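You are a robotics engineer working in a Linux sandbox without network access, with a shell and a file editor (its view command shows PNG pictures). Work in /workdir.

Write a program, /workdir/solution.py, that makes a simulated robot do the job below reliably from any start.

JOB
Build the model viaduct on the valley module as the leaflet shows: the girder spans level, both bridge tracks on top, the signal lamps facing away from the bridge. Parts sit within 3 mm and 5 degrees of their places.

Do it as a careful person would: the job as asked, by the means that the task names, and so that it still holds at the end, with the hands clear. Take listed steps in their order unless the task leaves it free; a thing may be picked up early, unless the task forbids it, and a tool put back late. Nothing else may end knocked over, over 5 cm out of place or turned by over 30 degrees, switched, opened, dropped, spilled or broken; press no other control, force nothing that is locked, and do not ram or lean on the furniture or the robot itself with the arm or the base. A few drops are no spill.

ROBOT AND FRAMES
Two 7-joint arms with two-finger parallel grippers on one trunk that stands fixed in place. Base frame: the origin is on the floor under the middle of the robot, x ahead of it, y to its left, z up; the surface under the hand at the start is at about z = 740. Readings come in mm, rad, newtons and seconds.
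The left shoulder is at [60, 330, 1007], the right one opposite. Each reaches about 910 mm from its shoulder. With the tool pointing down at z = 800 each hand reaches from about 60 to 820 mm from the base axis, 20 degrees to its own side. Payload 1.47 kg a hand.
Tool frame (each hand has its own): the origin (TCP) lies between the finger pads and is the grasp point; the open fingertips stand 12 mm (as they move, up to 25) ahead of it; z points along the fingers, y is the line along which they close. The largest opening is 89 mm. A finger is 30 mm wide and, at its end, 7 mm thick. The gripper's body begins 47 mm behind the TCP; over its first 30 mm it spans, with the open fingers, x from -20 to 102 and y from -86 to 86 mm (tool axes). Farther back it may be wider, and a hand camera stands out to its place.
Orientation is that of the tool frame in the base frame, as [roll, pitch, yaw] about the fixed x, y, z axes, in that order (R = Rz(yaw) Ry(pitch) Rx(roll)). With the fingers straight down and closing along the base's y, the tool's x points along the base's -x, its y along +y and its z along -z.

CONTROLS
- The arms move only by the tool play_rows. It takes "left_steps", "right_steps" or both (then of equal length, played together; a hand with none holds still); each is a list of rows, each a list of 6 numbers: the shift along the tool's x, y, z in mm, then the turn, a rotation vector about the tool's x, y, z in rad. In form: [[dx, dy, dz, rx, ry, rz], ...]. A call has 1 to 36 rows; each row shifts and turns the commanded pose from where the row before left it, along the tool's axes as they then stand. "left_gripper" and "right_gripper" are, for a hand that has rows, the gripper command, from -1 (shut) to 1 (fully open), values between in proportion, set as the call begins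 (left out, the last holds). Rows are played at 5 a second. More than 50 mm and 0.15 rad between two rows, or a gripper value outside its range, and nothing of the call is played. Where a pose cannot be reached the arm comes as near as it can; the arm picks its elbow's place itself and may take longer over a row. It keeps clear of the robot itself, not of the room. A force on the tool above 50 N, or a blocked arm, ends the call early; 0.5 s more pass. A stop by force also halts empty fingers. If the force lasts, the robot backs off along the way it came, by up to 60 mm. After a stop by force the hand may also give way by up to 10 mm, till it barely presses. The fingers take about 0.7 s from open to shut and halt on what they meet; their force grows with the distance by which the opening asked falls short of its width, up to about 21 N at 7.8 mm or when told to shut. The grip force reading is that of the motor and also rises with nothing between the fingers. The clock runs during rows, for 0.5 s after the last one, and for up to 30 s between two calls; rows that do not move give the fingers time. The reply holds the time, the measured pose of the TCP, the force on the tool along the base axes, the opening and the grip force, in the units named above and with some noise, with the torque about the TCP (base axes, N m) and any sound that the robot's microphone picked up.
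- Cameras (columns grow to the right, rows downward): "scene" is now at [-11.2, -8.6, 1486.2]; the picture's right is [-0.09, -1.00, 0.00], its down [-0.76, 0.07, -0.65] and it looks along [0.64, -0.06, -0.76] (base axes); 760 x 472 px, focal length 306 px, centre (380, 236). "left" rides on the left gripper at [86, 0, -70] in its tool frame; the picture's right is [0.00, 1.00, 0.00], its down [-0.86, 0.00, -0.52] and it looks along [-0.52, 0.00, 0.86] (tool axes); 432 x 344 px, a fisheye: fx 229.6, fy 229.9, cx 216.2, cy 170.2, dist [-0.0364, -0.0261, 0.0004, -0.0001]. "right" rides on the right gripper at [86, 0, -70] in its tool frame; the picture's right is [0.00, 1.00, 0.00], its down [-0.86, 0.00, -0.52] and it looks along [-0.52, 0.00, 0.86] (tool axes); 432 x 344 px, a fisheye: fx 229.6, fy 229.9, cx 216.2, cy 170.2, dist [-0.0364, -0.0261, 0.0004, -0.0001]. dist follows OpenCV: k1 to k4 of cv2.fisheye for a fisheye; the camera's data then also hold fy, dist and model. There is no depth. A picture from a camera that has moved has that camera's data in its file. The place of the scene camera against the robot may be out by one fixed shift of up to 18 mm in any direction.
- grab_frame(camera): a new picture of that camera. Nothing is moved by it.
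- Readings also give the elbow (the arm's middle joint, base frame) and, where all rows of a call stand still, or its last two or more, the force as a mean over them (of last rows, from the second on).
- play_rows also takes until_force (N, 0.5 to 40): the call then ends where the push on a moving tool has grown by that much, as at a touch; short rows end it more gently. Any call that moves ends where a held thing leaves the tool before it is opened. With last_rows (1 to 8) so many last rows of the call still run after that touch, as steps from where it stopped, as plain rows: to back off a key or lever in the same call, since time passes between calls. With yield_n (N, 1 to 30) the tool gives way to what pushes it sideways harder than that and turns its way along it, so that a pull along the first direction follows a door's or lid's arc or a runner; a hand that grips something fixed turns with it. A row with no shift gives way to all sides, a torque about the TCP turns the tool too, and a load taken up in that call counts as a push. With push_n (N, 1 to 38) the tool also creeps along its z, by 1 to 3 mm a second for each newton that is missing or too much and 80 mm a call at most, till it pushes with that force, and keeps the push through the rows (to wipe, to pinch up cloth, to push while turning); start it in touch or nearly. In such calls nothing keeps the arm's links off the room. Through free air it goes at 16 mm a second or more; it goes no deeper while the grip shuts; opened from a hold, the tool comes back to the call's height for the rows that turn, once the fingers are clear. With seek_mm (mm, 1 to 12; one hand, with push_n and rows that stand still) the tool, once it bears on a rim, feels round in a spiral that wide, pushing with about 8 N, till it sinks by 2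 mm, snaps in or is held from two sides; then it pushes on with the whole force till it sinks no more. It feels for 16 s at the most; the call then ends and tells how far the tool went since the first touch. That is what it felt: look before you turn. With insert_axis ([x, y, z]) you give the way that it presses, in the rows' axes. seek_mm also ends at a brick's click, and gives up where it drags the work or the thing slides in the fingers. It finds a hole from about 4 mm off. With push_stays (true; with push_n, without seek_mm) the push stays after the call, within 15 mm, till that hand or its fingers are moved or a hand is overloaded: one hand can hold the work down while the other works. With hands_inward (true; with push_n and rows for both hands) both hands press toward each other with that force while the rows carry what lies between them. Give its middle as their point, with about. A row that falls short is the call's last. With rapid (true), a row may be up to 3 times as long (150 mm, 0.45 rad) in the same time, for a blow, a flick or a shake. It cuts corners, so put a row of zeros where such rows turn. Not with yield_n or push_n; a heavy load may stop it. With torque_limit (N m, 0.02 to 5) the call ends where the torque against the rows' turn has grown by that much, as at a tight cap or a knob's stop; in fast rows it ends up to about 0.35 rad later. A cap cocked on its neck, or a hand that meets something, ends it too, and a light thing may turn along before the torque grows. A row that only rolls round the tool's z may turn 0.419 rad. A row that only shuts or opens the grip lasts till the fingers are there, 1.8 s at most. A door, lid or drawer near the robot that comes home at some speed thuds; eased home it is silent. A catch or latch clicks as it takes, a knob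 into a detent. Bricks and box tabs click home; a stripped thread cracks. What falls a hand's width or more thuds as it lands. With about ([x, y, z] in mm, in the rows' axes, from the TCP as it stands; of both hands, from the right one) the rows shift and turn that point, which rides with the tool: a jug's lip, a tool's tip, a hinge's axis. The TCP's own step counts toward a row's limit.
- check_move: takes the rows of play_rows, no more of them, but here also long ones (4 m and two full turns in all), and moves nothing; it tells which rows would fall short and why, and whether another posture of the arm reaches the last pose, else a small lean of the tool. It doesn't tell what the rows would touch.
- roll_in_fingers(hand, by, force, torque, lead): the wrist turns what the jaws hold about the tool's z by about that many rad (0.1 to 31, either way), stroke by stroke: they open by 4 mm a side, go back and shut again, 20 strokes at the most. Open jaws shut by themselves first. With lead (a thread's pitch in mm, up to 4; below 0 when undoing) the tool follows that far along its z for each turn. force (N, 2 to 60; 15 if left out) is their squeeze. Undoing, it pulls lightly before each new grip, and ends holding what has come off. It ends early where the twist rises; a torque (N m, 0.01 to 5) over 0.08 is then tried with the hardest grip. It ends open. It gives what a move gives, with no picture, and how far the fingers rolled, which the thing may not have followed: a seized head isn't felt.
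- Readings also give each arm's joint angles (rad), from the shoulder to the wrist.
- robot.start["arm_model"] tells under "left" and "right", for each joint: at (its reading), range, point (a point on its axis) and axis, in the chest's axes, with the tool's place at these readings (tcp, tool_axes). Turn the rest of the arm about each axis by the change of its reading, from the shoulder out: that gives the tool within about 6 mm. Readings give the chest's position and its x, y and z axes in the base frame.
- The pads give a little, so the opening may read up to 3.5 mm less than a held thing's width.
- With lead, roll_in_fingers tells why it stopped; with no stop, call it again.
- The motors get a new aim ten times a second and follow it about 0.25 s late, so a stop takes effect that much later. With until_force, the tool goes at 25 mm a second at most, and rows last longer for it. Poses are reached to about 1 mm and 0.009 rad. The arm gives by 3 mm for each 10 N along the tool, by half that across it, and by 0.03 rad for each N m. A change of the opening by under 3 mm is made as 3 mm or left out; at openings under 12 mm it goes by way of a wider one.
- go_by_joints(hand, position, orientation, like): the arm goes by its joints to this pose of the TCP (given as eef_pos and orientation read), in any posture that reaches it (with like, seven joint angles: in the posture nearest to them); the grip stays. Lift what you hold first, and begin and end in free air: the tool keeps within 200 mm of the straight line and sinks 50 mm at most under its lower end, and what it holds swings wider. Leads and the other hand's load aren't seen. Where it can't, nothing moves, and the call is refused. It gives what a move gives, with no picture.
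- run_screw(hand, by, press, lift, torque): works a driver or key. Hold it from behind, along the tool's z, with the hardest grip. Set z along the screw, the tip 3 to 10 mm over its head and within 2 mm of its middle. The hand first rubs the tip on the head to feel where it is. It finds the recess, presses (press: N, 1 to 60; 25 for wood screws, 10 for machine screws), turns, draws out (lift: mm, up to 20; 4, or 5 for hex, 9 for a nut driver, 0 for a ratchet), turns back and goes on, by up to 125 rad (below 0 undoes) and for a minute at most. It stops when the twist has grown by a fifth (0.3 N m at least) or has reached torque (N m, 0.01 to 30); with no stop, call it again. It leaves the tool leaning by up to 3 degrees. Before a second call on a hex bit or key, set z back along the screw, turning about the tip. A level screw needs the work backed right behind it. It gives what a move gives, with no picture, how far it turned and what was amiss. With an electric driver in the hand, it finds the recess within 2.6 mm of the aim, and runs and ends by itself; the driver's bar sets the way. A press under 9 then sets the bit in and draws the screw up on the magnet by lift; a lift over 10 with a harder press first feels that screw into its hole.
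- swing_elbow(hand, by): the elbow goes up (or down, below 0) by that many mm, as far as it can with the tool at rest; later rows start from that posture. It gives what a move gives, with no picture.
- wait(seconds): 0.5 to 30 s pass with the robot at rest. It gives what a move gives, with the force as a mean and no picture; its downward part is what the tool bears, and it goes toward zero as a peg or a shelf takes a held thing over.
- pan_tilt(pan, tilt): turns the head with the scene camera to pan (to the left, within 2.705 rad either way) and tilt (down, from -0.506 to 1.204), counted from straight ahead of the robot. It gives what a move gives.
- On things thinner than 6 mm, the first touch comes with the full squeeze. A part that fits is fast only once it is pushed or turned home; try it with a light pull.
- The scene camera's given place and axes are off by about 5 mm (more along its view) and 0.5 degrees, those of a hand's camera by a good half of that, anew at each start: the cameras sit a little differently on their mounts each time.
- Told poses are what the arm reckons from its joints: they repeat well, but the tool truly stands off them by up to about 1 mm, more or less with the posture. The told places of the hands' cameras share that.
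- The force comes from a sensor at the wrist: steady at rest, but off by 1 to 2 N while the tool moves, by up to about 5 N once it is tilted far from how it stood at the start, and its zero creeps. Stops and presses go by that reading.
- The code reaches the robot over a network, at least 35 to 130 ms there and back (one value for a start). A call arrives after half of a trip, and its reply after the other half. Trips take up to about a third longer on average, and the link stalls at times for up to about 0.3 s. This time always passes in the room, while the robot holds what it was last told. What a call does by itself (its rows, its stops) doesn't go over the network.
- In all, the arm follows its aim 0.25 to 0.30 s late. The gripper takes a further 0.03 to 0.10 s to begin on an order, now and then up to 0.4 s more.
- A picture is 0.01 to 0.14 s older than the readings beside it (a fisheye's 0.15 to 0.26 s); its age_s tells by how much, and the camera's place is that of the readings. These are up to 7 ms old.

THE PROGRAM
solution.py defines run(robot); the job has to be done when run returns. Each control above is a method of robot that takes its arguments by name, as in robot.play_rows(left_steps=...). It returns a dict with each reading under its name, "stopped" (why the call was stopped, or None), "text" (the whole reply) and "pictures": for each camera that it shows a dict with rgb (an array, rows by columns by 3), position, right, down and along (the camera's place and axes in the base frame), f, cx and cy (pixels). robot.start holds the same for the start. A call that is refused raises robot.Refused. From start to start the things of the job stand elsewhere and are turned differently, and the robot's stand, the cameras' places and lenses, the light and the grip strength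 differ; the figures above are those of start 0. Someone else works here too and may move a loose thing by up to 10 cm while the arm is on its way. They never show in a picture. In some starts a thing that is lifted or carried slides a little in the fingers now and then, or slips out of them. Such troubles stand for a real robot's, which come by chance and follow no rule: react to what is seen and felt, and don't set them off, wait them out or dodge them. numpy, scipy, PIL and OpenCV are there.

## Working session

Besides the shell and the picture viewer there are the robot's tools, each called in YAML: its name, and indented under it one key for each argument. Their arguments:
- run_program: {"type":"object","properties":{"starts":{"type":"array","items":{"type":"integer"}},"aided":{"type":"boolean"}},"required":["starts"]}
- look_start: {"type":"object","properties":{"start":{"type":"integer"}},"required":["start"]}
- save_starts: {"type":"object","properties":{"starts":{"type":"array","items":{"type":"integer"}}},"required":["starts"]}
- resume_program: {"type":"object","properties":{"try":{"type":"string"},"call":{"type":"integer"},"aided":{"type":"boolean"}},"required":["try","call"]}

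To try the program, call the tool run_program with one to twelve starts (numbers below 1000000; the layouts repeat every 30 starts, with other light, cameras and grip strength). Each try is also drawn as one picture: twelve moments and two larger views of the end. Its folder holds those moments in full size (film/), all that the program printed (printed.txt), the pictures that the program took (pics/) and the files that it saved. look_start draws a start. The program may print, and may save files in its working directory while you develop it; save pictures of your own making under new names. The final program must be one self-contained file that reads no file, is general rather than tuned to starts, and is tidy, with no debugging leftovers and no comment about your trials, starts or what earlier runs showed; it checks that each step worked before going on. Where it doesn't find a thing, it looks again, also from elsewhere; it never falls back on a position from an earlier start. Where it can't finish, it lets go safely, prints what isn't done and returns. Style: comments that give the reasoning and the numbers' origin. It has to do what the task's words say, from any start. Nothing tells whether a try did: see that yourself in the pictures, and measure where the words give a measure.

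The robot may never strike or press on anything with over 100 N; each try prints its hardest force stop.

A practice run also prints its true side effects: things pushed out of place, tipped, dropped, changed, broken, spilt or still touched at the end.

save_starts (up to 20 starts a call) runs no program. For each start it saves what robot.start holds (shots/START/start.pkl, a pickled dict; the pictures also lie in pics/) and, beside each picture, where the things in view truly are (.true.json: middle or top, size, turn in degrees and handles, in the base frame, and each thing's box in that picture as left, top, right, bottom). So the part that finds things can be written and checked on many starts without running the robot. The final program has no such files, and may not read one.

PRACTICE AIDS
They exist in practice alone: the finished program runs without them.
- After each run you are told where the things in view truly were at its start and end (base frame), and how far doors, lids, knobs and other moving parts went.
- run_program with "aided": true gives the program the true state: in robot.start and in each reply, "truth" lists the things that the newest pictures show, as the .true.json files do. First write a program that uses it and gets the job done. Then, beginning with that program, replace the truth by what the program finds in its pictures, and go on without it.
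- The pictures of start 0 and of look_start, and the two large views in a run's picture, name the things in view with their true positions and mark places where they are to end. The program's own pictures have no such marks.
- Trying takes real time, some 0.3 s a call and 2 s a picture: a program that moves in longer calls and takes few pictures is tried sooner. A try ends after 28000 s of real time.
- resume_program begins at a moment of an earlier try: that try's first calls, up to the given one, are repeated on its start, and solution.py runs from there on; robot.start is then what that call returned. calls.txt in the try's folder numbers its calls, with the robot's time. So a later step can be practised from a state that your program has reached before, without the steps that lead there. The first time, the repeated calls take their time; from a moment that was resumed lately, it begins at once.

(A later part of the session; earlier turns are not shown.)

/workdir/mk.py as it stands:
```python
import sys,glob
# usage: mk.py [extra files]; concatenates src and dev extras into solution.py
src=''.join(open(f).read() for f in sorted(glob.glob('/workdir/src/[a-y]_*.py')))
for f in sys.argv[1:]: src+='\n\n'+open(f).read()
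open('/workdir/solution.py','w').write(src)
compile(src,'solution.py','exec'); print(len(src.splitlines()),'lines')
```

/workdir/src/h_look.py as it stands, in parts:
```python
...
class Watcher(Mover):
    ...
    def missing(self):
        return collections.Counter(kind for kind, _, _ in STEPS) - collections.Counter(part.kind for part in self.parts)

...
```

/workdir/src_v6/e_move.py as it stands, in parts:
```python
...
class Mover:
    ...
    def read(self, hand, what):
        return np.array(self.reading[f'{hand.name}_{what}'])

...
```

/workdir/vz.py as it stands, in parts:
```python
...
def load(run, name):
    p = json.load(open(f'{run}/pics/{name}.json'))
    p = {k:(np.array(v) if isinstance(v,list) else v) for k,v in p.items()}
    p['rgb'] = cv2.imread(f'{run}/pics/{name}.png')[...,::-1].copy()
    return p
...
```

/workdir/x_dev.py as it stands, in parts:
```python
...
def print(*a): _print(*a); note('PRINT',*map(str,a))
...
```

```bash
cd /workdir && grep -n -A2 "found bridge track 0.5" runs/047_start100/notes.txt | cut -c1-200; grep -n -B4 -A14 "has been moved" runs/047_start114/notes.txt | cut -c1-200; python3 - <<'EOF'
import re,glob
for f in sorted(glob.glob('/workdir/runs/047*/notes.txt')):
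    t=open(f).read()
    print(f[14:27],[m[0] for m in re.finditer(r'confirm ([a-z ]+) \[([^\]]*)\] ([0-9.]+)',t) if float(m[2].split()[0])>2.5 or float(m[3])<.6],[m[0] for m in re.finditer(r'built [^\n|]*False',t)])
EOF
```

```text
97-  left [0.7 -0.6 -0.1] [-0.1 0.1 0.0] 0.80
98-MOVE bridge track right 1.14 30.80 0.12 True 692.10 | #102 | near bridge track 0.79
99-  confirm bridge track [0.5 0.3] 0.80 | #103
100-  confirm bridge track [5.4 0.2] 0.28
101:PRINT the bridge track has been moved | #104 | #105 | #106 | #107 | #108 | #109 | #110 | #111 | #112 | #113 | #114 | #115 | #116 | #117 | #118 | #119 | #120 | #121 | #122 | #123
102-survey 20 [597.5 -40.3] -0.00 0.85
103-  found signal 0.78 [522.7 104.8 740.6] [0.0 -0.0 1.0]
104-  found bridge track 0.77 [426.2 -55.7 740.3] [0.0 0.0 1.0]
105-  found signal 0.75 [420.8 -301.1 740.2] [-0.0 -0.0 1.0]
106-  built bridge track [1.1 0.2] 0.77 True
107-  built girder span [0.2 0.4] 0.78 True
108-  built girder span [0.4 0.4] 0.78 True
109-MOVE bridge track right 1.14 30.80 0.18 True 796.60 | #124 | near bridge track 0.80
110-  confirm bridge track [0.4 0.3] 0.81 | #125
111-  confirm bridge track [0.4 0.1] 0.87
112-  shut 30.80 20.80 [-0.1 0.7 1.1] | #126 | hold [-0.2 -0.7 -0.0] [0.2 0.2 0.1] 0.88  | #127 | hold [-0.1 -0.4 0.1] [0.2 0.2 0.1] 0.88  | off [-0.3 -0.0 35.1] [4.9 1.4 0.4]
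113-  down 16 [0.2 -0.7 15.6] False [0.0 0.6 0.5] [-110.0 -20.0 -10.0] | #128 | hold [-0.1 -0.2 0.2] [0.2 0.2 0.0] 0.88  | off [-0.2 0.1 15.9] [4.6 1.3 -0.3]
114-  down -1.50 [0.6 -1.0 0.4] False [-0.4 -0.3 2.9] [120.0 -60.0 0.0] | #129 | #130
115-  left [-0.4 -0.6 0.5] [-1.1 0.1 0.2] 0.75
047_start100/ [] []
047_start110/ [] []
047_start111/ ['confirm girder span [2.9 1.7] 0.23'] []
047_start112/ [] []
047_start113/ ['confirm girder span [5.5 0.8] 0.23'] []
047_start114/ ['confirm bridge track [5.4 0.2] 0.28'] []
047_start115/ ['confirm girder span [1.0 1.4] 0.23'] []
047_start116/ [] []
047_start117/ [] []
047_start118/ [] []
```

```bash
cd /workdir && cat mkres.py; grep -n -E "track" runs/047_start100/notes.txt | head -8 | cut -c1-160; sed -n 106,114p runs/046_start100/notes.txt | cut -c1-200
```

```text
# writes x_res.py: the builder's state at a recorded look, for resume tests; prints the call to resume at
import sys,pickle,numpy as np,re
run,i=sys.argv[1],int(sys.argv[2]); R=pickle.load(open(f'runs/{run}/rec.pkl','rb')); r=R[i]
corr={q['hand']:q['corr'].tolist() for q in R[:i+1]}
total=len(open(f'runs/{run}/calls.txt').read().strip().split('\n'))
looks=[int(l.split()[0]) for l in open(f'runs/{run}/calls.txt') if 'grab_frame' in l]
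open('x_res.py','w').write(f'''
_init=Builder.__init__
def _res_init(self,robot):
    _init(self,robot); self.module=np.array({r['module'].tolist()}); K={{k.name:k for k,_,_ in STEPS}}
    for a,w in {[(a,w.tolist()) for a,w,b in r['parts'] if b]}:
        p=Part(K[a],np.array(w)); self.enter(p,p.where); self.parts.append(p)
    for h in self.hands: h.correction=np.array({corr}.get(h.name,[0]*6))
    self.relief=relief_of(self.module,self.parts); self.last_held=[(K[{[q["held"] for q in R[:i] if q["held"]][-1]!r}],np.array({R[i-1]["tool"][:3,3].tolist()}))]
    for h in self.hands:
        if height_of(self.cloud(h),self.tool(h))<160: self.draw_up(h)
Builder.__init__=_res_init
''')
print('call',looks[i-len(R)])
12:  found bridge track 0.71 [476.7 -177.0 740.3] [0.0 -0.0 1.0]
16:  found bridge track 0.64 [484.4 27.3 740.0] [-0.0 0.0 1.0]
23:MOVE abutment left 1.72 38 0.00 True 180.10 | #27 | near signal 0.66 | near girder span 0.83 | near bridge track 0.75 | near abutment 0.73
57:MOVE girder span right 2.18 3.10 9.97 True 450.50 | #63 | near girder span 0.77 | near signal 0.79 | near girder span 0.77 | near bridge track 0.77
69:  found bridge track 0.70 [476.7 -176.9 739.9] [0.0 0.0 1.0]
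71:  found bridge track 0.64 [484.2 27.0 740.0] [-0.0 0.0 1.0]
77:MOVE girder span right 2.86 3.10 10.01 True 559.30 | #86 | near girder span 0.88 | near signal 0.83 | near girder span 0.83 | near bridge track 0.80
85:MOVE girder span right 1.09 28 19.94 True 632.40 | #94 | near girder span 0.78 | near girder span 0.88 | near bridge track 0.77
MOVE girder span right 0.27 28 0.01 True 774.20 | #117 | near signal 0.76 | near girder span 0.86
  confirm girder span [0.4 0.1] 0.86 | #118
  confirm girder span [0.4 0.0] 0.83
  shut 28.10 28.10 [0.0 -0.1 0.0] | #119 | hold [-0.3 0.7 0.6] [-0.0 -0.2 -0.1] 0.84  | #120 | hold [0.3 0.4 1.0] [-0.0 -0.4 -0.2] 0.79  | off [-0.6 0.3 36.4] [-1.7 -4.9 -0.8]
  down 30 [0.2 -0.0 30.2] False [0.0 -0.3 -0.4] [70.0 -20.0 -20.0] | #121 | hold [0.0 0.6 1.1] [0.1 -0.3 -0.1] 0.78  | off [0.3 -0.2 30.3] [-0.2 -3.7 0.2]
  down 12 [0.1 0.2 11.8] False [0.0 -0.1 -0.6] [50.0 -20.0 -30.0] | #122 | hold [0.2 0.3 0.9] [-0.1 -0.4 -0.1] 0.73  | off [0.1 -0.2 11.5] [-2.9 -5.0 0.2]
  down -1.50 [-0.1 -0.2 0.6] False [-1.1 -0.5 3.2] [90.0 20.0 0.0] | #123 | #124
  left [0.0 0.0 -0.1] [0.5 -0.1 0.1] 0.85
MOVE bridge track right 1.19 30.80 0.00 True 821.50 | #125 | near bridge track 0.68
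```

```bash
cd /workdir && python3 mkres.py 046_start100 124 && python3 - <<'EOF'
import pickle,re
r=pickle.load(open('/workdir/runs/046_start100/rec.pkl','rb'))[125]
s=open('/workdir/x_res.py').read()
s=re.sub(r'for a,w in \[.*\]:\n',lambda m:f"for a,w in {[(a,w.tolist()) for a,w,b in r['parts']]}:\n",s)
s=s.replace('Builder.__init__=_res_init','    self.stale=False; self.unfound=self.missing()\nBuilder.__init__=_res_init')
open('/workdir/x_res.py','w').write(s)
EOF
python3 mk.py x_dev.py x_res.py
```

```text
call 494
2125 lines
```

resume_program:
  try: "046_start100"
  call: 494

```text
start 100: the program ran to its end; ended at 1269 s after 293 calls; force stops 0; side effects: none; picture: runs/048_start100/film.png
truly, at the start (base frame, mm): short stone pier middle [602.0, -392.0, 774.0], turned -7.0 degrees; tall stone pier middle [786.0, 202.0, 790.0], turned -117.0 degrees; medium stone pier middle [695.0, 217.0, 782.0], turned -112.0 degrees; stone abutment middle [590.0, 203.0, 770.0], turned 123.0 degrees; bridge track middle [485.0, 28.0, 745.0], turned -99.0 degrees; track signal middle [503.0, 176.0, 781.0], turned 147.0 degrees; stone abutment middle [713.0, -360.0, 770.0], turned 93.0 degrees; bridge track middle [476.0, -178.0, 745.0], turned -88.0 degrees; track signal middle [459.0, -317.0, 781.0], turned -168.0 degrees; girder span middle [559.0, 80.0, 750.0], turned -90.0 degrees; girder span middle [547.0, -30.0, 750.0], turned -90.0 degrees; girder span middle [536.0, -147.0, 750.0], turned 92.0 degrees; girder span middle [512.0, -404.0, 750.0], turned 45.0 degrees; green plug middle [478.0, -540.0, 746.0], turned -90.0 degrees; green lead middle [365.0, -569.0, 743.0]; green plug middle [478.0, -598.0, 746.0], turned -90.0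 degrees
truly, at the end (base frame, mm): short stone pier middle [647.0, -2.0, 820.0], turned -90.0 degrees; tall stone pier middle [647.0, -90.0, 804.0], turned -90.0 degrees; medium stone pier middle [647.0, -178.0, 812.0], turned -90.0 degrees; stone abutment middle [647.0, 86.0, 842.0], turned 90.0 degrees; bridge track middle [648.0, -1.0, 868.0], turned -90.0 degrees; track signal middle [614.0, 119.0, 909.0], turned 90.0 degrees; stone abutment middle [647.0, -266.0, 842.0], turned -90.0 degrees; bridge track middle [648.0, -179.0, 868.0], turned -90.0 degrees; track signal middle [680.0, -299.0, 909.0], turned -91.0 degrees; girder span middle [647.0, 42.0, 858.0], turned -90.0 degrees; girder span middle [647.0, -46.0, 858.0], turned -90.0 degrees; girder span middle [648.0, -134.0, 858.0], turned 90.0 degrees; girder span middle [647.0, -222.0, 858.0], turned 90.0 degrees; green lead middle [365.0, -569.0, 743.0]; green plug middle [478.0, -540.0, 746.0], turned -90.0 degrees; wheelset middle [530.0, 457.0, 754.0], turned -90.0 degrees
the bridge track has been moved
```

```bash
cd /workdir && head -14 runs/048_start100/notes.txt | cut -c1-170; python3 mkres.py 046_start100 166 >/dev/null; python3 mkres.py 046_start100 168 && python3 mk.py x_dev.py x_res.py
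```

```text
MOVE bridge track right 1.19 30.80 0.00 True 820.60 | #0 | near bridge track 0.66
  confirm bridge track [29.1 0.0] 0.82
PRINT the bridge track has been moved | #1 | #2 | #3 | #4 | #5 | #6 | #7 | #8 | #9 | #10 | #11 | #12 | #13 | #14 | #15 | #16 | #17 | #18 | #19 | #20
survey 20 [647.0 -89.7] 0.00 0.80
  found signal 0.81 [459.6 -316.2 740.4] [-0.0 0.0 1.0]
  found signal 0.71 [503.1 175.7 740.5] [-0.0 0.0 1.0]
  found bridge track 0.71 [476.6 -177.2 740.1] [0.0 0.0 1.0]
  found bridge track 0.61 [500.7 52.5 740.5] [-0.0 0.0 1.0] | #21 | #22
  left [1.2 0.0 -0.3] [-1.6 -0.6 -0.1] 0.83
  built girder span [0.7 0.3] 0.79 True
  built girder span [0.9 1.2] 0.79 True
  built girder span [0.7 0.8] 0.71 True
  built girder span [0.6 0.7] 0.68 True
call 672
2124 lines
```

resume_program:
  try: "046_start100"
  call: 672

```text
start 100: the program ran to its end; ended at 1699 s after 371 calls; force stops 0; side effects: none; picture: runs/049_start100/film.png
truly, at the start (base frame, mm): short stone pier middle [602.0, -392.0, 774.0], turned -7.0 degrees; tall stone pier middle [786.0, 202.0, 790.0], turned -117.0 degrees; medium stone pier middle [695.0, 217.0, 782.0], turned -112.0 degrees; stone abutment middle [590.0, 203.0, 770.0], turned 123.0 degrees; bridge track middle [485.0, 28.0, 745.0], turned -99.0 degrees; track signal middle [503.0, 176.0, 781.0], turned 147.0 degrees; stone abutment middle [713.0, -360.0, 770.0], turned 93.0 degrees; bridge track middle [476.0, -178.0, 745.0], turned -88.0 degrees; track signal middle [459.0, -317.0, 781.0], turned -168.0 degrees; girder span middle [559.0, 80.0, 750.0], turned -90.0 degrees; girder span middle [547.0, -30.0, 750.0], turned -90.0 degrees; girder span middle [536.0, -147.0, 750.0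], turned 92.0 degrees; girder span middle [512.0, -404.0, 750.0], turned 45.0 degrees; green plug middle [478.0, -540.0, 746.0], turned -90.0 degrees; green lead middle [365.0, -569.0, 743.0]; green plug middle [478.0, -598.0, 746.0], turned -90.0 degrees
truly, at the end (base frame, mm): short stone pier middle [647.0, -2.0, 820.0], turned -90.0 degrees; tall stone pier middle [647.0, -90.0, 804.0], turned -90.0 degrees; medium stone pier middle [647.0, -178.0, 812.0], turned -90.0 degrees; stone abutment middle [647.0, 86.0, 842.0], turned 90.0 degrees; bridge track middle [648.0, -2.0, 868.0], turned 90.0 degrees; track signal middle [614.0, 119.0, 909.0], turned 91.0 degrees; stone abutment middle [647.0, -266.0, 842.0], turned -90.0 degrees; bridge track middle [647.0, -179.0, 868.0], turned -90.0 degrees; track signal middle [680.0, -299.0, 909.0], turned -91.0 degrees; girder span middle [647.0, 42.0, 858.0], turned -90.0 degrees; girder span middle [647.0, -46.0, 858.0], turned -90.0 degrees; girder span middle [647.0, -134.0, 858.0], turned 90.0 degrees; girder span middle [647.0, -222.0, 858.0], turned 90.0 degrees; green lead middle [365.0, -569.0, 743.0]; green plug middle [478.0, -540.0, 746.0], turned -90.0 degrees; wheelset middle [530.0, 457.0, 754.0], turned -90.0 degrees
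the signal slipped out of the fingers
```

```bash
cd /workdir && head -44 runs/049_start100/notes.txt | cut -c1-150
```

```text
 | #0 | #1 | #2 | #3 | #4 | #5 | #6 | #7 | #8 | #9 | #10 | #11 | #12 | #13 | #14 | #15 | #16 | #17 | #18 | #19
survey 20 [647.1 -89.6] 0.00 0.80
  found signal 0.81 [459.7 -316.3 740.3] [-0.0 0.0 1.0]
  found signal 0.74 [503.4 175.7 740.4] [-0.0 0.0 1.0]
  found bridge track 0.71 [477.8 -176.0 740.4] [0.0 -0.0 1.0]
  built bridge track [1.0 0.8] 0.63 False | #20 | #21
  left [-31.7 0.1 -0.1] [-1.0 -0.0 0.4] 0.78
  built girder span [0.6 0.2] 0.80 True
  built girder span [0.7 0.7] 0.78 True
  built girder span [0.6 0.9] 0.60 True
  built girder span [0.3 0.7] 0.68 True
MOVE bridge track right 1.41 30.80 0.99 True 1217.70 | #22 | near bridge track 0.82
  confirm bridge track [0.3 0.2] 0.84 | #23
  confirm bridge track [0.1 0.0] 0.85
  shut 31.20 27.10 [0.6 -1.2 -0.3] | #24 | hold [-0.0 0.4 -0.2] [0.4 -0.0 -0.5] 0.85  | #25 | hold [-0.0 0.2 -0.2] [0.5 0.1 -0.4] 0.85  | off [-0.8 0.
  down 16 [-0.1 0.4 15.4] False [0.3 -0.9 -0.6] [140.0 30.0 -20.0] | #26 | hold [0.1 0.0 -0.2] [0.4 0.0 -0.4] 0.84  | off [1.5 0.1 15.8] [6.2 -1.6 -3.
  down -1.50 [1.3 2.1 5.0] False [-0.5 -1.3 6.8] [300.0 -50.0 10.0] | #27 | hold [0.2 0.4 0.1] [0.3 -0.0 -0.2] 0.84  | off [1.4 -0.1 9.5] [8.8 1.5 -5.
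  down -1.50 [0.3 0.2 0.6] False [0.3 -1.0 1.1] [250.0 20.0 -10.0] | #28 | #29
  left [0.2 -0.8 0.5] [-0.6 -0.3 -0.1] 0.78
MOVE bridge track right 1.14 30.80 0.09 True 1268.10 | #30 | near bridge track 0.84
  confirm bridge track [0.3 0.1] 0.84 | #31
  confirm bridge track [0.4 0.0] 0.89
  shut 30.70 27.90 [0.5 -1.2 -0.3] | #32 | hold [0.0 0.5 0.0] [0.1 0.4 -0.1] 0.88  | #33 | hold [-0.1 0.5 -0.0] [0.0 0.3 -0.1] 0.90  | off [-0.8 0.5 3
  down 16 [-0.1 -0.1 15.3] False [0.4 -1.1 -0.1] [180.0 40.0 -20.0] | #34 | hold [-0.2 0.0 0.0] [0.0 0.4 -0.1] 0.89  | off [0.2 -0.2 15.6] [-5.3 7.1 -
  down -1.50 [0.4 -1.2 0.2] False [-0.1 -0.9 1.6] [290.0 20.0 10.0] | #35 | #36
  left [-0.9 -0.3 0.1] [-0.9 0.0 0.1] 0.79
MOVE signal left 0.42 14 0.04 True 1311.30 | #37 | near signal 0.73
  confirm signal [0.2 2.2] 0.75 | #38
  confirm signal [0.4 0.0] 0.71
  shut 13.90 28.00 [-0.8 -0.6 0.2] | #39 | hold [-0.6 -0.8 0.0] [-0.2 0.1 1.7] 0.61 
PRINT call 144 go_by_joints stopped (left hand): the held thing left the tool; the commanded pose is now the measured one [604.0 128.1 972.6] [330.4 -
PRINT the signal slipped out of the fingers | #40 | #41 | #42 | #43 | #44 | #45 | #46 | #47 | #48 | #49 | #50 | #51 | #52 | #53 | #54 | #55 | #56 | #5
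survey 20 [647.0 -89.7] 0.00 0.79
  found signal 0.81 [459.4 -316.1 740.2] [0.0 0.0 1.0]
  found signal 0.73 [575.8 159.2 748.5] [-1.0 -0.0 -0.0] | #60 | #61
  left [0.1 0.6 1.0] [0.1 -0.3 1.7] 0.73
  built bridge track [0.7 0.4] 0.73 True
  built bridge track [1.0 0.6] 0.64 True
MOVE signal left 3.13 14 44.73 False 1469.80 | #62 | near signal 0.78
  confirm signal [4.6 2.4] 0.82 | #63
  confirm signal [2.9 0.3] 0.87
  shut 13.90 27.80 [-0.2 -0.3 0.6] | #64 | hold [0.3 -1.2 1.0] [-1.3 -0.1 -0.1] 0.74  | #65 | hold [-0.3 -0.1 -1.0] [0.0 -0.2 -0.0] 0.52 SLID | off [0
  down [-0.2 -0.3 0.2] | #66 | #67
  left [0.6 -1.3 2.4] [-0.6 0.4 1.8] 0.67
```

```bash
cd /workdir && cat final.py && python3 final.py && cp solution.py final_b.py && grep -n "note(\|open(\|pickle\|truth" solution.py; python3 -m pyflakes solution.py 2>&1 | head; sed -n '/^def by_its_ends/,/^def overlap/p' solution.py
```

```text
# builds the clean solution.py from src, without the development notes
import glob,re,ast
src=''.join(open(f).read() for f in sorted(glob.glob('/workdir/src/[a-y]_*.py')))
src=''.join(l for l in src.splitlines(True) if not re.match(r'\s*(note\(|D = inv\(guess)',l))
src=src.replace('except Refusal as refusal:\n                refused','except Refusal:\n                refused')
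assert 'note(' not in src and 'open(' not in src and 'truth' not in src
ast.parse(src); open('/workdir/solution.py','w').write(src); print(len(src.splitlines()),'lines, longest',max(map(len,src.splitlines())))
2055 lines, longest 165
python3.13: No module named pyflakes
def by_its_ends(kind, where, views, others):
    """A fitted pose, shifted along a span's or a track's length if its ends show plainly elsewhere.

    Their long edges and sleepers fit nearly as well several sleepers off. So three of them in a row
    are laid on the views, and of these the free stretch is taken whose edges show best.
    """
    if kind not in (SPAN, TRACK):
        return where
    length, places, gains = 2 * kind.high[0], [], []
    inner = np.abs(kind.shape.points[:, 0]) < kind.high[0] - 0.3
    for view, on in itertools.product(views, (-length, 0, length)):
        laid = where @ pose((on, 0, 0))
        sighting = Sighting(view, kind.shape, laid, lambda _: inv(view.place) @ laid, others, inner)
        places += list(sighting.points[:, 0] + on)
        gains += list(sighting.support(None) - 0.5)
    shifts = SLEEPER * np.arange(-(length // SLEEPER), length // SLEEPER + 1)
    scores = (np.abs(np.subtract.outer(shifts, places)) < length / 2) @ np.array(gains)
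    # In a close view one sleeper more or less is worth about 8. Another stretch has to win by 2, and not by being unseen.
    scores[shifts == 0] = scores[shifts == 0].clip(0) + 2
    # Its neighbours in the row look the same, so its floor or keel must not lie in any other thing.
    for shift in shifts[np.argsort(-scores)]:
        core = apply(where, np.linspace((shift - length / 2 + 3, 5, 2), (shift + length / 2 - 3, 5, 2), 40))
        if not shift or all(solid.distance(apply(inv(place), core)).min() > 0 for solid, place in others):
            return where @ pose((shift, 0, 0))


def measure(kind, guess, views, others, doubt):
    """Like refine, but rails, sleepers and courses of stone also fit rows off: so it hops on, by 4 mm or to its ends, while that fits better."""
    half, best = kind.high - kind.middle, refine(kind, guess, views, others, doubt)
    sizes = np.r_[4, 4, 4, 4 / np.sqrt(half @ half - half ** 2)]
    hops = [pose(kind.middle) @ nudged(np.eye(4), hop * sign) @ pose(-kind.middle) for hop in np.diag(sizes)[doubt > sizes / 5] for sign in (1, -1)]
    for _ in range(4):
        guesses = [best[0] @ hop for hop in hops] + [by_its_ends(kind, best[0], views, others)]
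        better = max((refine(kind, guess, views, others, doubt) for guess in guesses), key=lambda found: found[1])
        if better[1] < best[1] + 0.015:
            break
        best = better
    return best


def overlap(kind, where, solids):
```

run_program:
  starts: [119,120,121,122,123,124,125,126,127,128]

```text
start 119: the program ran to its end; ended at 1056 s after 665 calls; force stops 0; side effects: none; picture: runs/050_start119/film.png
truly, at the start (base frame, mm): short stone pier middle [651.0, -318.0, 774.0], turned 73.0 degrees; tall stone pier middle [582.0, 301.0, 790.0], turned -148.0 degrees; medium stone pier middle [721.0, 285.0, 782.0], turned -95.0 degrees; stone abutment middle [662.0, 274.0, 770.0], turned -172.0 degrees; bridge track middle [411.0, 77.0, 745.0], turned -90.0 degrees; track signal middle [515.0, 187.0, 781.0], turned -161.0 degrees; stone abutment middle [512.0, -302.0, 770.0], turned 84.0 degrees; bridge track middle [425.0, -124.0, 745.0], turned -96.0 degrees; track signal middle [453.0, -289.0, 781.0], turned 166.0 degrees; girder span middle [469.0, 68.0, 750.0], turned -90.0 degrees; girder span middle [472.0, 270.0, 750.0], turned -134.0 degrees; girder span middle [511.0, -204.0, 750.0], turned 84.0 degrees; girder span middle [495.0, -379.0, 750.0], turned -163.0 degrees; green plug middle [428.0, -490.0, 746.0], turned -90.0 degrees; green lead middle [314.0, -519.0, 743.0]; valley module middle [597.0, -40.0, 808.0], turned -90.0 degrees
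truly, at the end (base frame, mm): short stone pier middle [597.0, 48.0, 820.0], turned 90.0 degrees; tall stone pier middle [597.0, -40.0, 804.0], turned 90.0 degrees; medium stone pier middle [597.0, -128.0, 812.0], turned -90.0 degrees; stone abutment middle [597.0, 136.0, 842.0], turned 90.0 degrees; bridge track middle [597.0, 49.0, 868.0], turned -90.0 degrees; track signal middle [564.0, 169.0, 909.0], turned 90.0 degrees; stone abutment middle [597.0, -216.0, 842.0], turned -90.0 degrees; bridge track middle [597.0, -129.0, 868.0], turned -90.0 degrees; track signal middle [630.0, -249.0, 909.0], turned -90.0 degrees; girder span middle [597.0, 4.0, 858.0], turned -90.0 degrees; girder span middle [597.0, 92.0, 858.0], turned -90.0 degrees; girder span middle [597.0, -84.0, 858.0], turned 90.0 degrees; girder span middle [597.0, -172.0, 858.0], turned -90.0 degrees; green lead middle [314.0, -519.0, 743.0]; green plug middle [428.0, -490.0, 746.0], turned -90.0 degrees; green plug middle [428.0, -548.0, 746.0], turned -90.0 degrees
the signal does not go in

start 120: the program ran to its end; ended at 965 s after 605 calls; force stops 0; side effects: none; picture: runs/050_start120/film.png
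truly, at the start (base frame, mm): short stone pier middle [586.0, -340.0, 774.0], turned 27.0 degrees; tall stone pier middle [542.0, 171.0, 790.0], turned 159.0 degrees; medium stone pier middle [785.0, 269.0, 782.0], turned -19.0 degrees; stone abutment middle [480.0, 254.0, 770.0], turned -146.0 degrees; bridge track middle [483.0, 50.0, 745.0], turned -90.0 degrees; track signal middle [559.0, 267.0, 781.0], turned -159.0 degrees; stone abutment middle [785.0, -327.0, 770.0], turned -30.0 degrees; bridge track middle [482.0, -143.0, 745.0], turned -99.0 degrees; track signal middle [547.0, -247.0, 781.0], turned -145.0 degrees; girder span middle [656.0, 327.0, 750.0], turned -176.0 degrees; girder span middle [556.0, 61.0, 750.0], turned -97.0 degrees; girder span middle [483.0, -351.0, 750.0], turned -78.0 degrees; girder span middle [710.0, -364.0, 750.0], turned 70.0 degrees; valley module middle [647.0, -40.0, 808.0], turned -90.0 degrees; green plug middle [478.0, -490.0, 746.0], turned -90.0 degrees; green lead middle [364.0, -519.0, 743.0]
truly, at the end (base frame, mm): short stone pier middle [647.0, 48.0, 820.0], turned 89.0 degrees; tall stone pier middle [647.0, -41.0, 804.0], turned -90.0 degrees; medium stone pier middle [647.0, -128.0, 812.0], turned -90.0 degrees; stone abutment middle [647.0, 135.0, 842.0], turned 90.0 degrees; bridge track middle [647.0, 48.0, 868.0], turned -90.0 degrees; track signal middle [614.0, 168.0, 909.0], turned 90.0 degrees; stone abutment middle [647.0, -216.0, 842.0], turned -90.0 degrees; bridge track middle [648.0, -128.0, 868.0], turned -90.0 degrees; track signal middle [680.0, -249.0, 909.0], turned -91.0 degrees; girder span middle [647.0, 91.0, 858.0], turned -90.0 degrees; girder span middle [647.0, 4.0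, 858.0], turned -90.0 degrees; girder span middle [647.0, -84.0, 858.0], turned -90.0 degrees; girder span middle [647.0, -172.0, 858.0], turned 90.0 degrees; green lead middle [364.0, -519.0, 743.0]; green plug middle [478.0, -490.0, 746.0], turned -90.0 degrees; green plug middle [478.0, -548.0, 746.0], turned -90.0 degrees

start 121: the program ran to its end; ended at 887 s after 573 calls; force stops 0; side effects: none; picture: runs/050_start121/film.png
truly, at the start (base frame, mm): short stone pier middle [728.0, -315.0, 774.0], turned -7.0 degrees; tall stone pier middle [729.0, 274.0, 790.0], turned 146.0 degrees; medium stone pier middle [603.0, 323.0, 782.0], turned -58.0 degrees; stone abutment middle [694.0, 350.0, 770.0], turned 168.0 degrees; bridge track middle [430.0, 55.0, 745.0], turned -100.0 degrees; track signal middle [491.0, 264.0, 781.0], turned 155.0 degrees; stone abutment middle [660.0, -332.0, 770.0], turned -24.0 degrees; bridge track middle [419.0, -156.0, 745.0], turned -82.0 degrees; track signal middle [428.0, -276.0, 781.0], turned 175.0 degrees; girder span middle [501.0, 130.0, 750.0], turned -96.0 degrees; girder span middle [570.0, 240.0, 750.0], turned 13.0 degrees; girder span middle [502.0, -159.0, 750.0], turned -78.0 degrees; girder span middle [543.0, -356.0, 750.0], turned -126.0 degrees; valley module middle [597.0, -40.0, 808.0], turned -90.0 degrees; viaduct leaflet middle [732.0, -40.0, 885.0], turned -90.0 degrees; green plug middle [428.0, -490.0, 746.0], turned -90.0 degrees
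truly, at the end (base frame, mm): short stone pier middle [597.0, 48.0, 820.0], turned -90.0 degrees; tall stone pier middle [597.0, -40.0, 804.0], turned 90.0 degrees; medium stone pier middle [597.0, -129.0, 812.0], turned 90.0 degrees; stone abutment middle [597.0, 136.0, 842.0], turned 90.0 degrees; bridge track middle [597.0, 49.0, 868.0], turned -90.0 degrees; track signal middle [564.0, 168.0, 909.0], turned 90.0 degrees; stone abutment middle [597.0, -216.0, 842.0], turned -90.0 degrees; bridge track middle [597.0, -129.0, 868.0], turned -90.0 degrees; track signal middle [630.0, -249.0, 909.0], turned -89.0 degrees; girder span middle [597.0, 4.0, 858.0], turned -90.0 degrees; girder span middle [597.0, 92.0, 858.0], turned 90.0 degrees; girder span middle [597.0, -84.0, 858.0], turned -90.0 degrees; girder span middle [597.0, -172.0, 858.0], turned -90.0 degrees; green lead middle [314.0, -519.0, 743.0]; green plug middle [428.0, -490.0, 746.0], turned -90.0 degrees; green plug middle [428.0, -548.0, 746.0], turned -90.0 degrees

start 122: the program ran to its end; ended at 1001 s after 643 calls; force stops 0; side effects: none; picture: runs/050_start122/film.png
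truly, at the start (base frame, mm): short stone pier middle [428.0, -466.0, 774.0], turned -35.0 degrees; tall stone pier middle [588.0, 137.0, 790.0], turned -80.0 degrees; medium stone pier middle [522.0, 159.0, 782.0], turned -149.0 degrees; stone abutment middle [387.0, 200.0, 770.0], turned 97.0 degrees; bridge track middle [374.0, -48.0, 745.0], turned -92.0 degrees; track signal middle [406.0, 117.0, 781.0], turned -164.0 degrees; stone abutment middle [373.0, -454.0, 770.0], turned -90.0 degrees; bridge track middle [395.0, -258.0, 745.0], turned -90.0 degrees; track signal middle [453.0, -282.0, 781.0], turned -172.0 degrees; girder span middle [660.0, 210.0, 750.0], turned 47.0 degrees; girder span middle [438.0, -31.0, 750.0], turned 70.0 degrees; girder span middle [449.0, -181.0, 750.0], turned -78.0 degrees; girder span middle [518.0, -450.0, 750.0], turned -35.0 degrees; valley module middle [547.0, -140.0, 808.0], turned -90.0 degrees; viaduct leaflet middle [682.0, -140.0, 885.0], turned -90.0 degrees; green plug middle [378.0, -590.0, 746.0], turned -90.0 degrees
truly, at the end (base frame, mm): short stone pier middle [547.0, -52.0, 820.0], turned -90.0 degrees; tall stone pier middle [547.0, -140.0, 804.0], turned 90.0 degrees; medium stone pier middle [547.0, -228.0, 812.0], turned -90.0 degrees; stone abutment middle [547.0, 36.0, 842.0], turned 90.0 degrees; bridge track middle [547.0, -51.0, 868.0], turned -90.0 degrees; track signal middle [514.0, 69.0, 909.0], turned 90.0 degrees; stone abutment middle [547.0, -316.0, 842.0], turned -90.0 degrees; bridge track middle [548.0, -228.0, 868.0], turned -90.0 degrees; track signal middle [580.0, -349.0, 909.0], turned -89.0 degrees; girder span middle [547.0, -8.0, 858.0], turned 90.0 degrees; girder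 span middle [547.0, -96.0, 858.0], turned 90.0 degrees; girder span middle [547.0, -184.0, 858.0], turned -90.0 degrees; girder span middle [547.0, -272.0, 858.0], turned -90.0 degrees; wheelset middle [430.0, 407.0, 754.0], turned -90.0 degrees; green plug middle [378.0, -590.0, 746.0], turned -90.0 degrees; wheelset middle [430.0, 361.0, 754.0], turned -90.0 degrees
the bridge track has been moved

start 123: the program ran to its end; ended at 881 s after 556 calls; force stops 0; side effects: none; picture: runs/050_start123/film.png
truly, at the start (base frame, mm): short stone pier middle [600.0, -299.0, 774.0], turned 82.0 degrees; tall stone pier middle [594.0, 228.0, 790.0], turned 168.0 degrees; medium stone pier middle [726.0, 246.0, 782.0], turned 103.0 degrees; stone abutment middle [587.0, 303.0, 770.0], turned -90.0 degrees; bridge track middle [495.0, 48.0, 745.0], turned -90.0 degrees; track signal middle [518.0, 273.0, 781.0], turned -167.0 degrees; stone abutment middle [477.0, -361.0, 770.0], turned 83.0 degrees; bridge track middle [482.0, -169.0, 745.0], turned -89.0 degrees; track signal middle [551.0, -347.0, 781.0], turned 163.0 degrees; girder span middle [549.0, 147.0, 750.0], turned -92.0 degrees; girder span middle [554.0, 23.0, 750.0], turned -88.0 degrees; girder span middle [539.0, -100.0, 750.0], turned -87.0 degrees; girder span middle [699.0, -364.0, 750.0], turned 62.0 degrees; valley module middle [647.0, -40.0, 808.0], turned -90.0 degrees; viaduct leaflet middle [782.0, -40.0, 885.0], turned -90.0 degrees; wheelset middle [530.0, 374.0, 754.0], turned -90.0 degrees
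truly, at the end (base frame, mm): short stone pier middle [647.0, 47.0, 820.0], turned 90.0 degrees; tall stone pier middle [647.0, -40.0, 804.0], turned -90.0 degrees; medium stone pier middle [647.0, -128.0, 812.0], turned 91.0 degrees; stone abutment middle [647.0, 135.0, 842.0], turned 90.0 degrees; bridge track middle [648.0, 48.0, 868.0], turned -90.0 degrees; track signal middle [614.0, 169.0, 909.0], turned 88.0 degrees; stone abutment middle [647.0, -216.0, 842.0], turned -90.0 degrees; bridge track middle [648.0, -129.0, 868.0], turned -90.0 degrees; track signal middle [680.0, -250.0, 909.0], turned -90.0 degrees; girder span middle [647.0, 91.0, 858.0], turned -90.0 degrees; girder span middle [647.0, 4.0, 858.0], turned -90.0 degrees; girder span middle [648.0, -84.0, 858.0], turned -90.0 degrees; girder span middle [648.0, -172.0, 858.0], turned 90.0 degrees; green lead middle [364.0, -519.0, 743.0]; green plug middle [478.0, -490.0, 746.0], turned -90.0 degrees; green plug middle [478.0, -548.0, 746.0], turned -90.0 degrees

start 124: the program ran to its end; ended at 1612 s after 941 calls; force stops 0; side effects: none; picture: runs/050_start124/film.png
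truly, at the start (base frame, mm): short stone pier middle [690.0, -338.0, 774.0], turned 101.0 degrees; tall stone pier middle [662.0, 317.0, 790.0], turned -15.0 degrees; medium stone pier middle [581.0, 233.0, 782.0], turned -1.0 degrees; stone abutment middle [487.0, 196.0, 770.0], turned 134.0 degrees; bridge track middle [452.0, 49.0, 745.0], turned -88.0 degrees; track signal middle [405.0, 131.0, 781.0], turned 178.0 degrees; stone abutment middle [512.0, -250.0, 770.0], turned 173.0 degrees; bridge track middle [436.0, -163.0, 745.0], turned -92.0 degrees; track signal middle [454.0, -337.0, 781.0], turned -169.0 degrees; girder span middle [479.0, 280.0, 750.0], turned -61.0 degrees; girder span middle [511.0, 19.0, 750.0], turned 97.0 degrees; girder span middle [515.0, -140.0, 750.0], turned -86.0 degrees; girder span middle [547.0, -354.0, 750.0], turned 9.0 degrees; valley module middle [597.0, -40.0, 808.0], turned -90.0 degrees; green plug middle [428.0, -490.0, 746.0], turned -90.0 degrees; viaduct leaflet middle [732.0, -40.0, 885.0], turned -90.0 degrees
truly, at the end (base frame, mm): short stone pier middle [597.0, 47.0, 820.0], turned 90.0 degrees; tall stone pier middle [597.0, -40.0, 804.0], turned 90.0 degrees; medium stone pier middle [597.0, -128.0, 812.0], turned -90.0 degrees; stone abutment middle [597.0, 136.0, 842.0], turned 90.0 degrees; bridge track middle [597.0, 48.0, 868.0], turned -90.0 degrees; track signal middle [564.0, 169.0, 909.0], turned 90.0 degrees; stone abutment middle [597.0, -216.0, 842.0], turned -90.0 degrees; bridge track middle [597.0, -129.0, 868.0], turned -90.0 degrees; track signal middle [630.0, -250.0, 909.0], turned -90.0 degrees; girder span middle [597.0, 92.0, 858.0], turned -90.0 degrees; girder span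 middle [598.0, 4.0, 858.0], turned 90.0 degrees; girder span middle [597.0, -84.0, 858.0], turned -90.0 degrees; girder span middle [597.0, -172.0, 858.0], turned 90.0 degrees; green lead middle [314.0, -519.0, 743.0]; green plug middle [428.0, -490.0, 746.0], turned -90.0 degrees; green plug middle [428.0, -548.0, 746.0], turned -90.0 degrees
the abutment slipped out of the fingers
the girder span slipped out of the fingers
the girder span slipped out of the fingers

start 125: the program ran to its end; ended at 1201 s after 788 calls; force stops 0; side effects: none; picture: runs/050_start125/film.png
truly, at the start (base frame, mm): short stone pier middle [674.0, -407.0, 774.0], turned 74.0 degrees; tall stone pier middle [506.0, 164.0, 790.0], turned -44.0 degrees; medium stone pier middle [813.0, 121.0, 782.0], turned 34.0 degrees; stone abutment middle [589.0, 171.0, 770.0], turned 146.0 degrees; bridge track middle [471.0, -27.0, 745.0], turned -87.0 degrees; track signal middle [520.0, 118.0, 781.0], turned 174.0 degrees; stone abutment middle [477.0, -432.0, 770.0], turned 164.0 degrees; bridge track middle [468.0, -266.0, 745.0], turned -93.0 degrees; track signal middle [529.0, -397.0, 781.0], turned -154.0 degrees; girder span middle [731.0, 228.0, 750.0], turned -99.0 degrees; girder span middle [547.0, -143.0, 750.0], turned -79.0 degrees; girder span middle [573.0, -468.0, 750.0], turned 67.0 degrees; girder span middle [550.0, -312.0, 750.0], turned -108.0 degrees; underframe middle [525.0, 590.0, 746.0], turned -90.0 degrees; wheelset middle [530.0, 406.0, 754.0], turned -90.0 degrees; valley module middle [647.0, -140.0, 808.0], turned -90.0 degrees
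truly, at the end (base frame, mm): short stone pier middle [647.0, -53.0, 820.0], turned 90.0 degrees; tall stone pier middle [647.0, -140.0, 804.0], turned -90.0 degrees; medium stone pier middle [647.0, -228.0, 812.0], turned 90.0 degrees; stone abutment middle [647.0, 36.0, 842.0], turned 91.0 degrees; bridge track middle [647.0, -52.0, 868.0], turned -90.0 degrees; track signal middle [614.0, 69.0, 909.0], turned 91.0 degrees; stone abutment middle [647.0, -316.0, 842.0], turned -90.0 degrees; bridge track middle [648.0, -229.0, 868.0], turned -90.0 degrees; track signal middle [680.0, -349.0, 909.0], turned -88.0 degrees; girder span middle [647.0, -9.0, 858.0], turned 90.0 degrees; girder span middle [647.0, -96.0, 858.0], turned -90.0 degrees; girder span middle [647.0, -272.0, 858.0], turned 90.0 degrees; girder span middle [647.0, -184.0, 858.0], turned -90.0 degrees; green lead middle [364.0, -619.0, 743.0]; green plug middle [478.0, -590.0, 746.0], turned -90.0 degrees; wheelset middle [530.0, 406.0, 754.0], turned -90.0 degrees
the abutment does not go in
the bridge track slipped out of the fingers

start 126: the program ran to its end; ended at 1104 s after 685 calls; force stops 0; side effects: none; picture: runs/050_start126/film.png
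truly, at the start (base frame, mm): short stone pier middle [646.0, -372.0, 774.0], turned -54.0 degrees; tall stone pier middle [517.0, 228.0, 790.0], turned 66.0 degrees; medium stone pier middle [766.0, 281.0, 782.0], turned -174.0 degrees; stone abutment middle [461.0, 196.0, 770.0], turned -174.0 degrees; bridge track middle [470.0, -1.0, 745.0], turned -85.0 degrees; track signal middle [562.0, 162.0, 781.0], turned 160.0 degrees; stone abutment middle [560.0, -337.0, 770.0], turned 140.0 degrees; bridge track middle [481.0, -197.0, 745.0], turned -99.0 degrees; track signal middle [571.0, -287.0, 781.0], turned -152.0 degrees; girder span middle [529.0, 77.0, 750.0], turned -95.0 degrees; girder span middle [545.0, -33.0, 750.0], turned -91.0 degrees; girder span middle [552.0, -166.0, 750.0], turned -105.0 degrees; girder span middle [526.0, -423.0, 750.0], turned -134.0 degrees; green plug middle [478.0, -540.0, 746.0], turned -90.0 degrees; wheelset middle [530.0, 324.0, 754.0], turned -90.0 degrees; valley module middle [647.0, -90.0, 808.0], turned -90.0 degrees
truly, at the end (base frame, mm): short stone pier middle [647.0, -3.0, 820.0], turned -90.0 degrees; tall stone pier middle [647.0, -91.0, 804.0], turned 90.0 degrees; medium stone pier middle [647.0, -178.0, 812.0], turned -90.0 degrees; stone abutment middle [647.0, 86.0, 842.0], turned 90.0 degrees; bridge track middle [647.0, -2.0, 868.0], turned 90.0 degrees; track signal middle [614.0, 119.0, 909.0], turned 90.0 degrees; stone abutment middle [647.0, -266.0, 842.0], turned -90.0 degrees; bridge track middle [647.0, -179.0, 868.0], turned -90.0 degrees; track signal middle [680.0, -299.0, 909.0], turned -88.0 degrees; girder span middle [647.0, 41.0, 858.0], turned -90.0 degrees; girder span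 middle [647.0, -46.0, 858.0], turned -90.0 degrees; girder span middle [647.0, -134.0, 858.0], turned -90.0 degrees; girder span middle [647.0, -222.0, 858.0], turned -90.0 degrees; green lead middle [364.0, -569.0, 743.0]; green plug middle [478.0, -540.0, 746.0], turned -90.0 degrees; wheelset middle [530.0, 456.0, 754.0], turned -90.0 degrees
the girder span has been moved

start 127: the program ran to its end; ended at 1017 s after 622 calls; force stops 0; side effects: none; picture: runs/050_start127/film.png
truly, at the start (base frame, mm): short stone pier middle [627.0, -348.0, 774.0], turned -177.0 degrees; tall stone pier middle [574.0, 233.0, 790.0], turned -101.0 degrees; medium stone pier middle [563.0, 288.0, 782.0], turned 151.0 degrees; stone abutment middle [536.0, 182.0, 770.0], turned 96.0 degrees; bridge track middle [469.0, 52.0, 745.0], turned -87.0 degrees; track signal middle [480.0, 208.0, 781.0], turned 172.0 degrees; stone abutment middle [675.0, -425.0, 770.0], turned 120.0 degrees; bridge track middle [486.0, -144.0, 745.0], turned -90.0 degrees; track signal middle [483.0, -302.0, 781.0], turned 144.0 degrees; girder span middle [743.0, 340.0, 750.0], turned -127.0 degrees; girder span middle [547.0, 12.0, 750.0], turned -86.0 degrees; girder span middle [547.0, -140.0, 750.0], turned -97.0 degrees; girder span middle [551.0, -275.0, 750.0], turned -70.0 degrees; valley module middle [647.0, -40.0, 808.0], turned -90.0 degrees; wheelset middle [530.0, 374.0, 754.0], turned -90.0 degrees; green plug middle [478.0, -490.0, 746.0], turned -90.0 degrees
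truly, at the end (base frame, mm): short stone pier middle [647.0, 48.0, 820.0], turned 90.0 degrees; tall stone pier middle [647.0, -41.0, 804.0], turned -90.0 degrees; medium stone pier middle [647.0, -128.0, 812.0], turned 90.0 degrees; stone abutment middle [647.0, 136.0, 842.0], turned 90.0 degrees; bridge track middle [647.0, 49.0, 868.0], turned -90.0 degrees; track signal middle [614.0, 169.0, 909.0], turned 89.0 degrees; stone abutment middle [647.0, -217.0, 842.0], turned -90.0 degrees; bridge track middle [647.0, -129.0, 868.0], turned -90.0 degrees; track signal middle [680.0, -249.0, 909.0], turned -90.0 degrees; girder span middle [647.0, 92.0, 858.0], turned -90.0 degrees; girder span middle [648.0, 4.0, 858.0], turned -90.0 degrees; girder span middle [647.0, -84.0, 858.0], turned -90.0 degrees; girder span middle [647.0, -172.0, 858.0], turned -90.0 degrees; green lead middle [364.0, -519.0, 743.0]; green plug middle [478.0, -490.0, 746.0], turned -90.0 degrees; green plug middle [478.0, -548.0, 746.0], turned -90.0 degrees

start 128: the program ran to its end; ended at 1084 s after 702 calls; force stops 0; side effects: none; picture: runs/050_start128/film.png
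truly, at the start (base frame, mm): short stone pier middle [642.0, -318.0, 774.0], turned 44.0 degrees; tall stone pier middle [532.0, 300.0, 790.0], turned -159.0 degrees; medium stone pier middle [743.0, 241.0, 782.0], turned 4.0 degrees; stone abutment middle [728.0, 321.0, 770.0], turned -138.0 degrees; bridge track middle [492.0, 81.0, 745.0], turned -92.0 degrees; track signal middle [568.0, 238.0, 781.0], turned -171.0 degrees; stone abutment middle [495.0, -324.0, 770.0], turned -51.0 degrees; bridge track middle [484.0, -141.0, 745.0], turned -88.0 degrees; track signal middle [574.0, -325.0, 781.0], turned 166.0 degrees; girder span middle [554.0, 147.0, 750.0], turned -85.0 degrees; girder span middle [550.0, 18.0, 750.0], turned -89.0 degrees; girder span middle [542.0, -140.0, 750.0], turned -96.0 degrees; girder span middle [753.0, -355.0, 750.0], turned -43.0 degrees; green plug middle [478.0, -490.0, 746.0], turned -90.0 degrees; green lead middle [364.0, -519.0, 743.0]; valley module middle [647.0, -40.0, 808.0], turned -90.0 degrees
truly, at the end (base frame, mm): short stone pier middle [647.0, 48.0, 820.0], turned 90.0 degrees; tall stone pier middle [647.0, -40.0, 804.0], turned 90.0 degrees; medium stone pier middle [647.0, -128.0, 812.0], turned -90.0 degrees; stone abutment middle [647.0, 136.0, 842.0], turned 90.0 degrees; bridge track middle [647.0, 49.0, 868.0], turned -90.0 degrees; track signal middle [614.0, 169.0, 909.0], turned 89.0 degrees; stone abutment middle [647.0, -216.0, 842.0], turned -90.0 degrees; bridge track middle [647.0, -128.0, 868.0], turned -90.0 degrees; track signal middle [680.0, -249.0, 909.0], turned -91.0 degrees; girder span middle [647.0, 92.0, 858.0], turned -90.0 degrees; girder span middle [647.0, 4.0, 858.0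], turned -90.0 degrees; girder span middle [647.0, -85.0, 858.0], turned -90.0 degrees; girder span middle [647.0, -172.0, 858.0], turned -90.0 degrees; green lead middle [364.0, -519.0, 743.0]; green plug middle [478.0, -490.0, 746.0], turned -90.0 degrees; green plug middle [478.0, -548.0, 746.0], turned -90.0 degrees
the medium pier slipped out of the fingers
```

View /workdir/runs/050_start124/film.png

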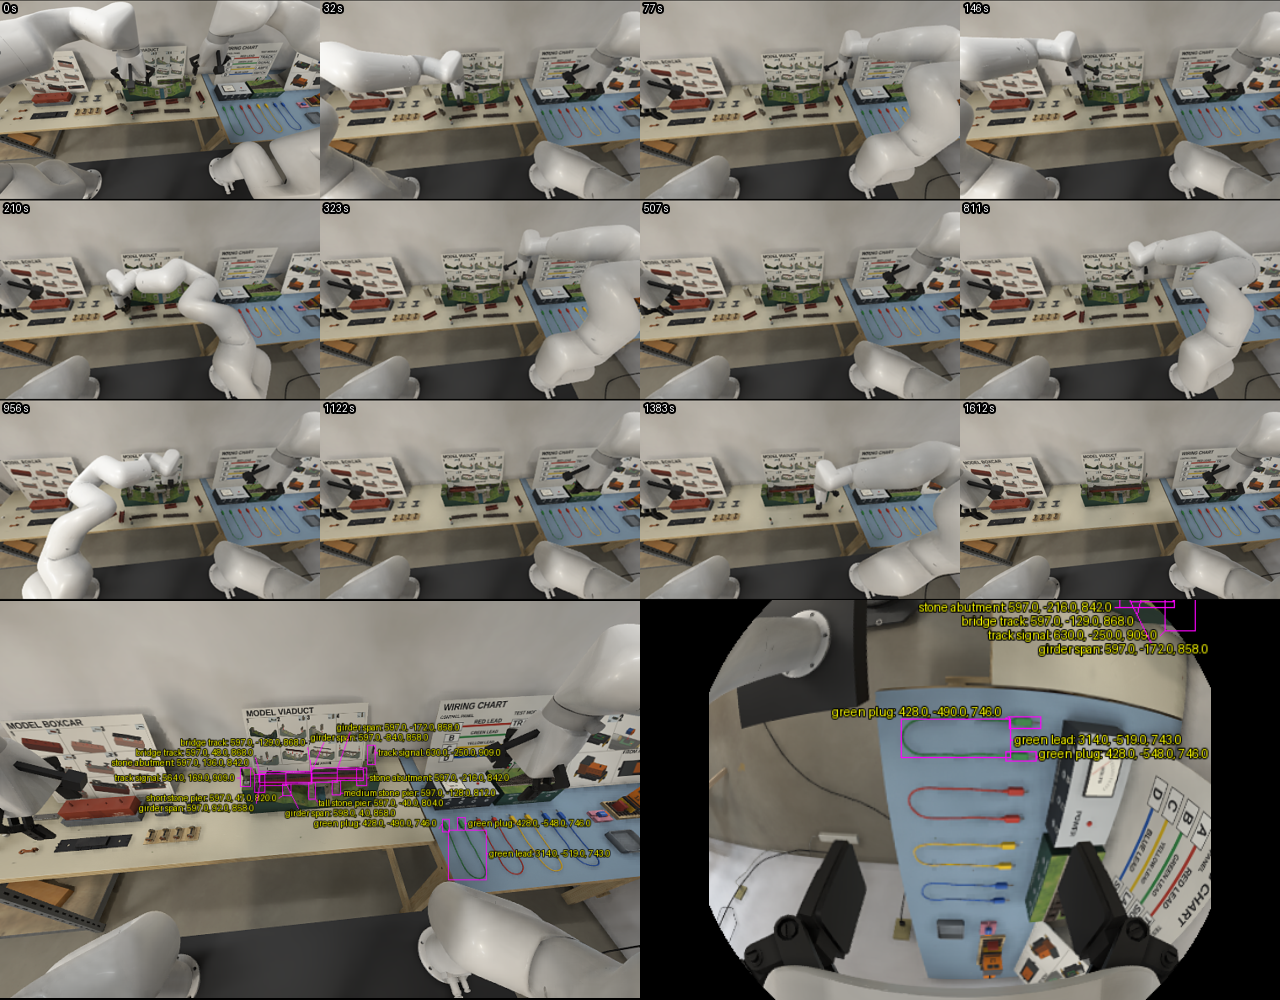

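```bash
cd /workdir; ls runs/050_start119 runs/050_start119/pics | head -20; cat runs/050_start119/printed.txt; sed -n 1,5p runs/050_start119/calls.txt | cut -c1-200; grep -n -i -E "asked|stop" runs/050_start119/calls.txt | tail -30 | cut -c1-160
```

```text
runs/050_start119:
calls.txt
film
film.png
pics
printed.txt
solution.py

runs/050_start119/pics:
000_left.json
000_left.png
000_right.json
000_right.png
000_scene.json
000_scene.png
006_scene.json
006_scene.png
009_right.json
009_right.png
015_left.json
the signal does not go in
1 2.4 s go_by_joints
2 5.2 s go_by_joints
3 6.4 s pan_tilt
4 7.5 s wait
5 7.6 s grab_frame
```

```bash
cd /workdir && python3 - <<'EOF'
import json,glob,re,numpy as np
for run in ('050_start119','050_start125'):
    P=[]
    for f in sorted(glob.glob(f'runs/{run}/pics/*.json')):
        if 'scene' in f or 'true' in f: continue
        j=json.load(open(f)); P.append((f.split('/')[-1][:-5],np.array(j['position'])))
    # runs of pictures from nearly one place
    i=0
    while i<len(P):
        k=i
        while k+1<len(P) and np.linalg.norm((P[k+1][1]-P[i][1])[:2])<25: k+=1
        if k-i>=5: print(run,[p[0] for p in P[i:k+2]],[round(p[1][2]) for p in P[i:k+2]])
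        i=k+1
EOF
```

```text
050_start119 ['471_left', '474_left', '478_left', '483_left', '487_left', '491_left', '495_left', '499_left', '503_left', '511_left'] [1061, 1039, 1040, 1040, 1040, 1040, 1040, 1041, 1040, 1014]
050_start125 ['108_left', '111_left', '116_left', '119_left', '124_left', '128_left', '133_left', '137_left', '142_left', '146_left', '154_left'] [992, 936, 940, 941, 940, 939, 941, 939, 940, 938, 969]
050_start125 ['527_right', '530_right', '534_right', '539_right', '542_right', '549_right', '552_right'] [998, 992, 992, 991, 974, 984, 984]
050_start125 ['716_left', '719_left', '722_left', '725_left', '729_left', '736_left', '739_left'] [1046, 1042, 1022, 1026, 1022, 1064, 1064]
```

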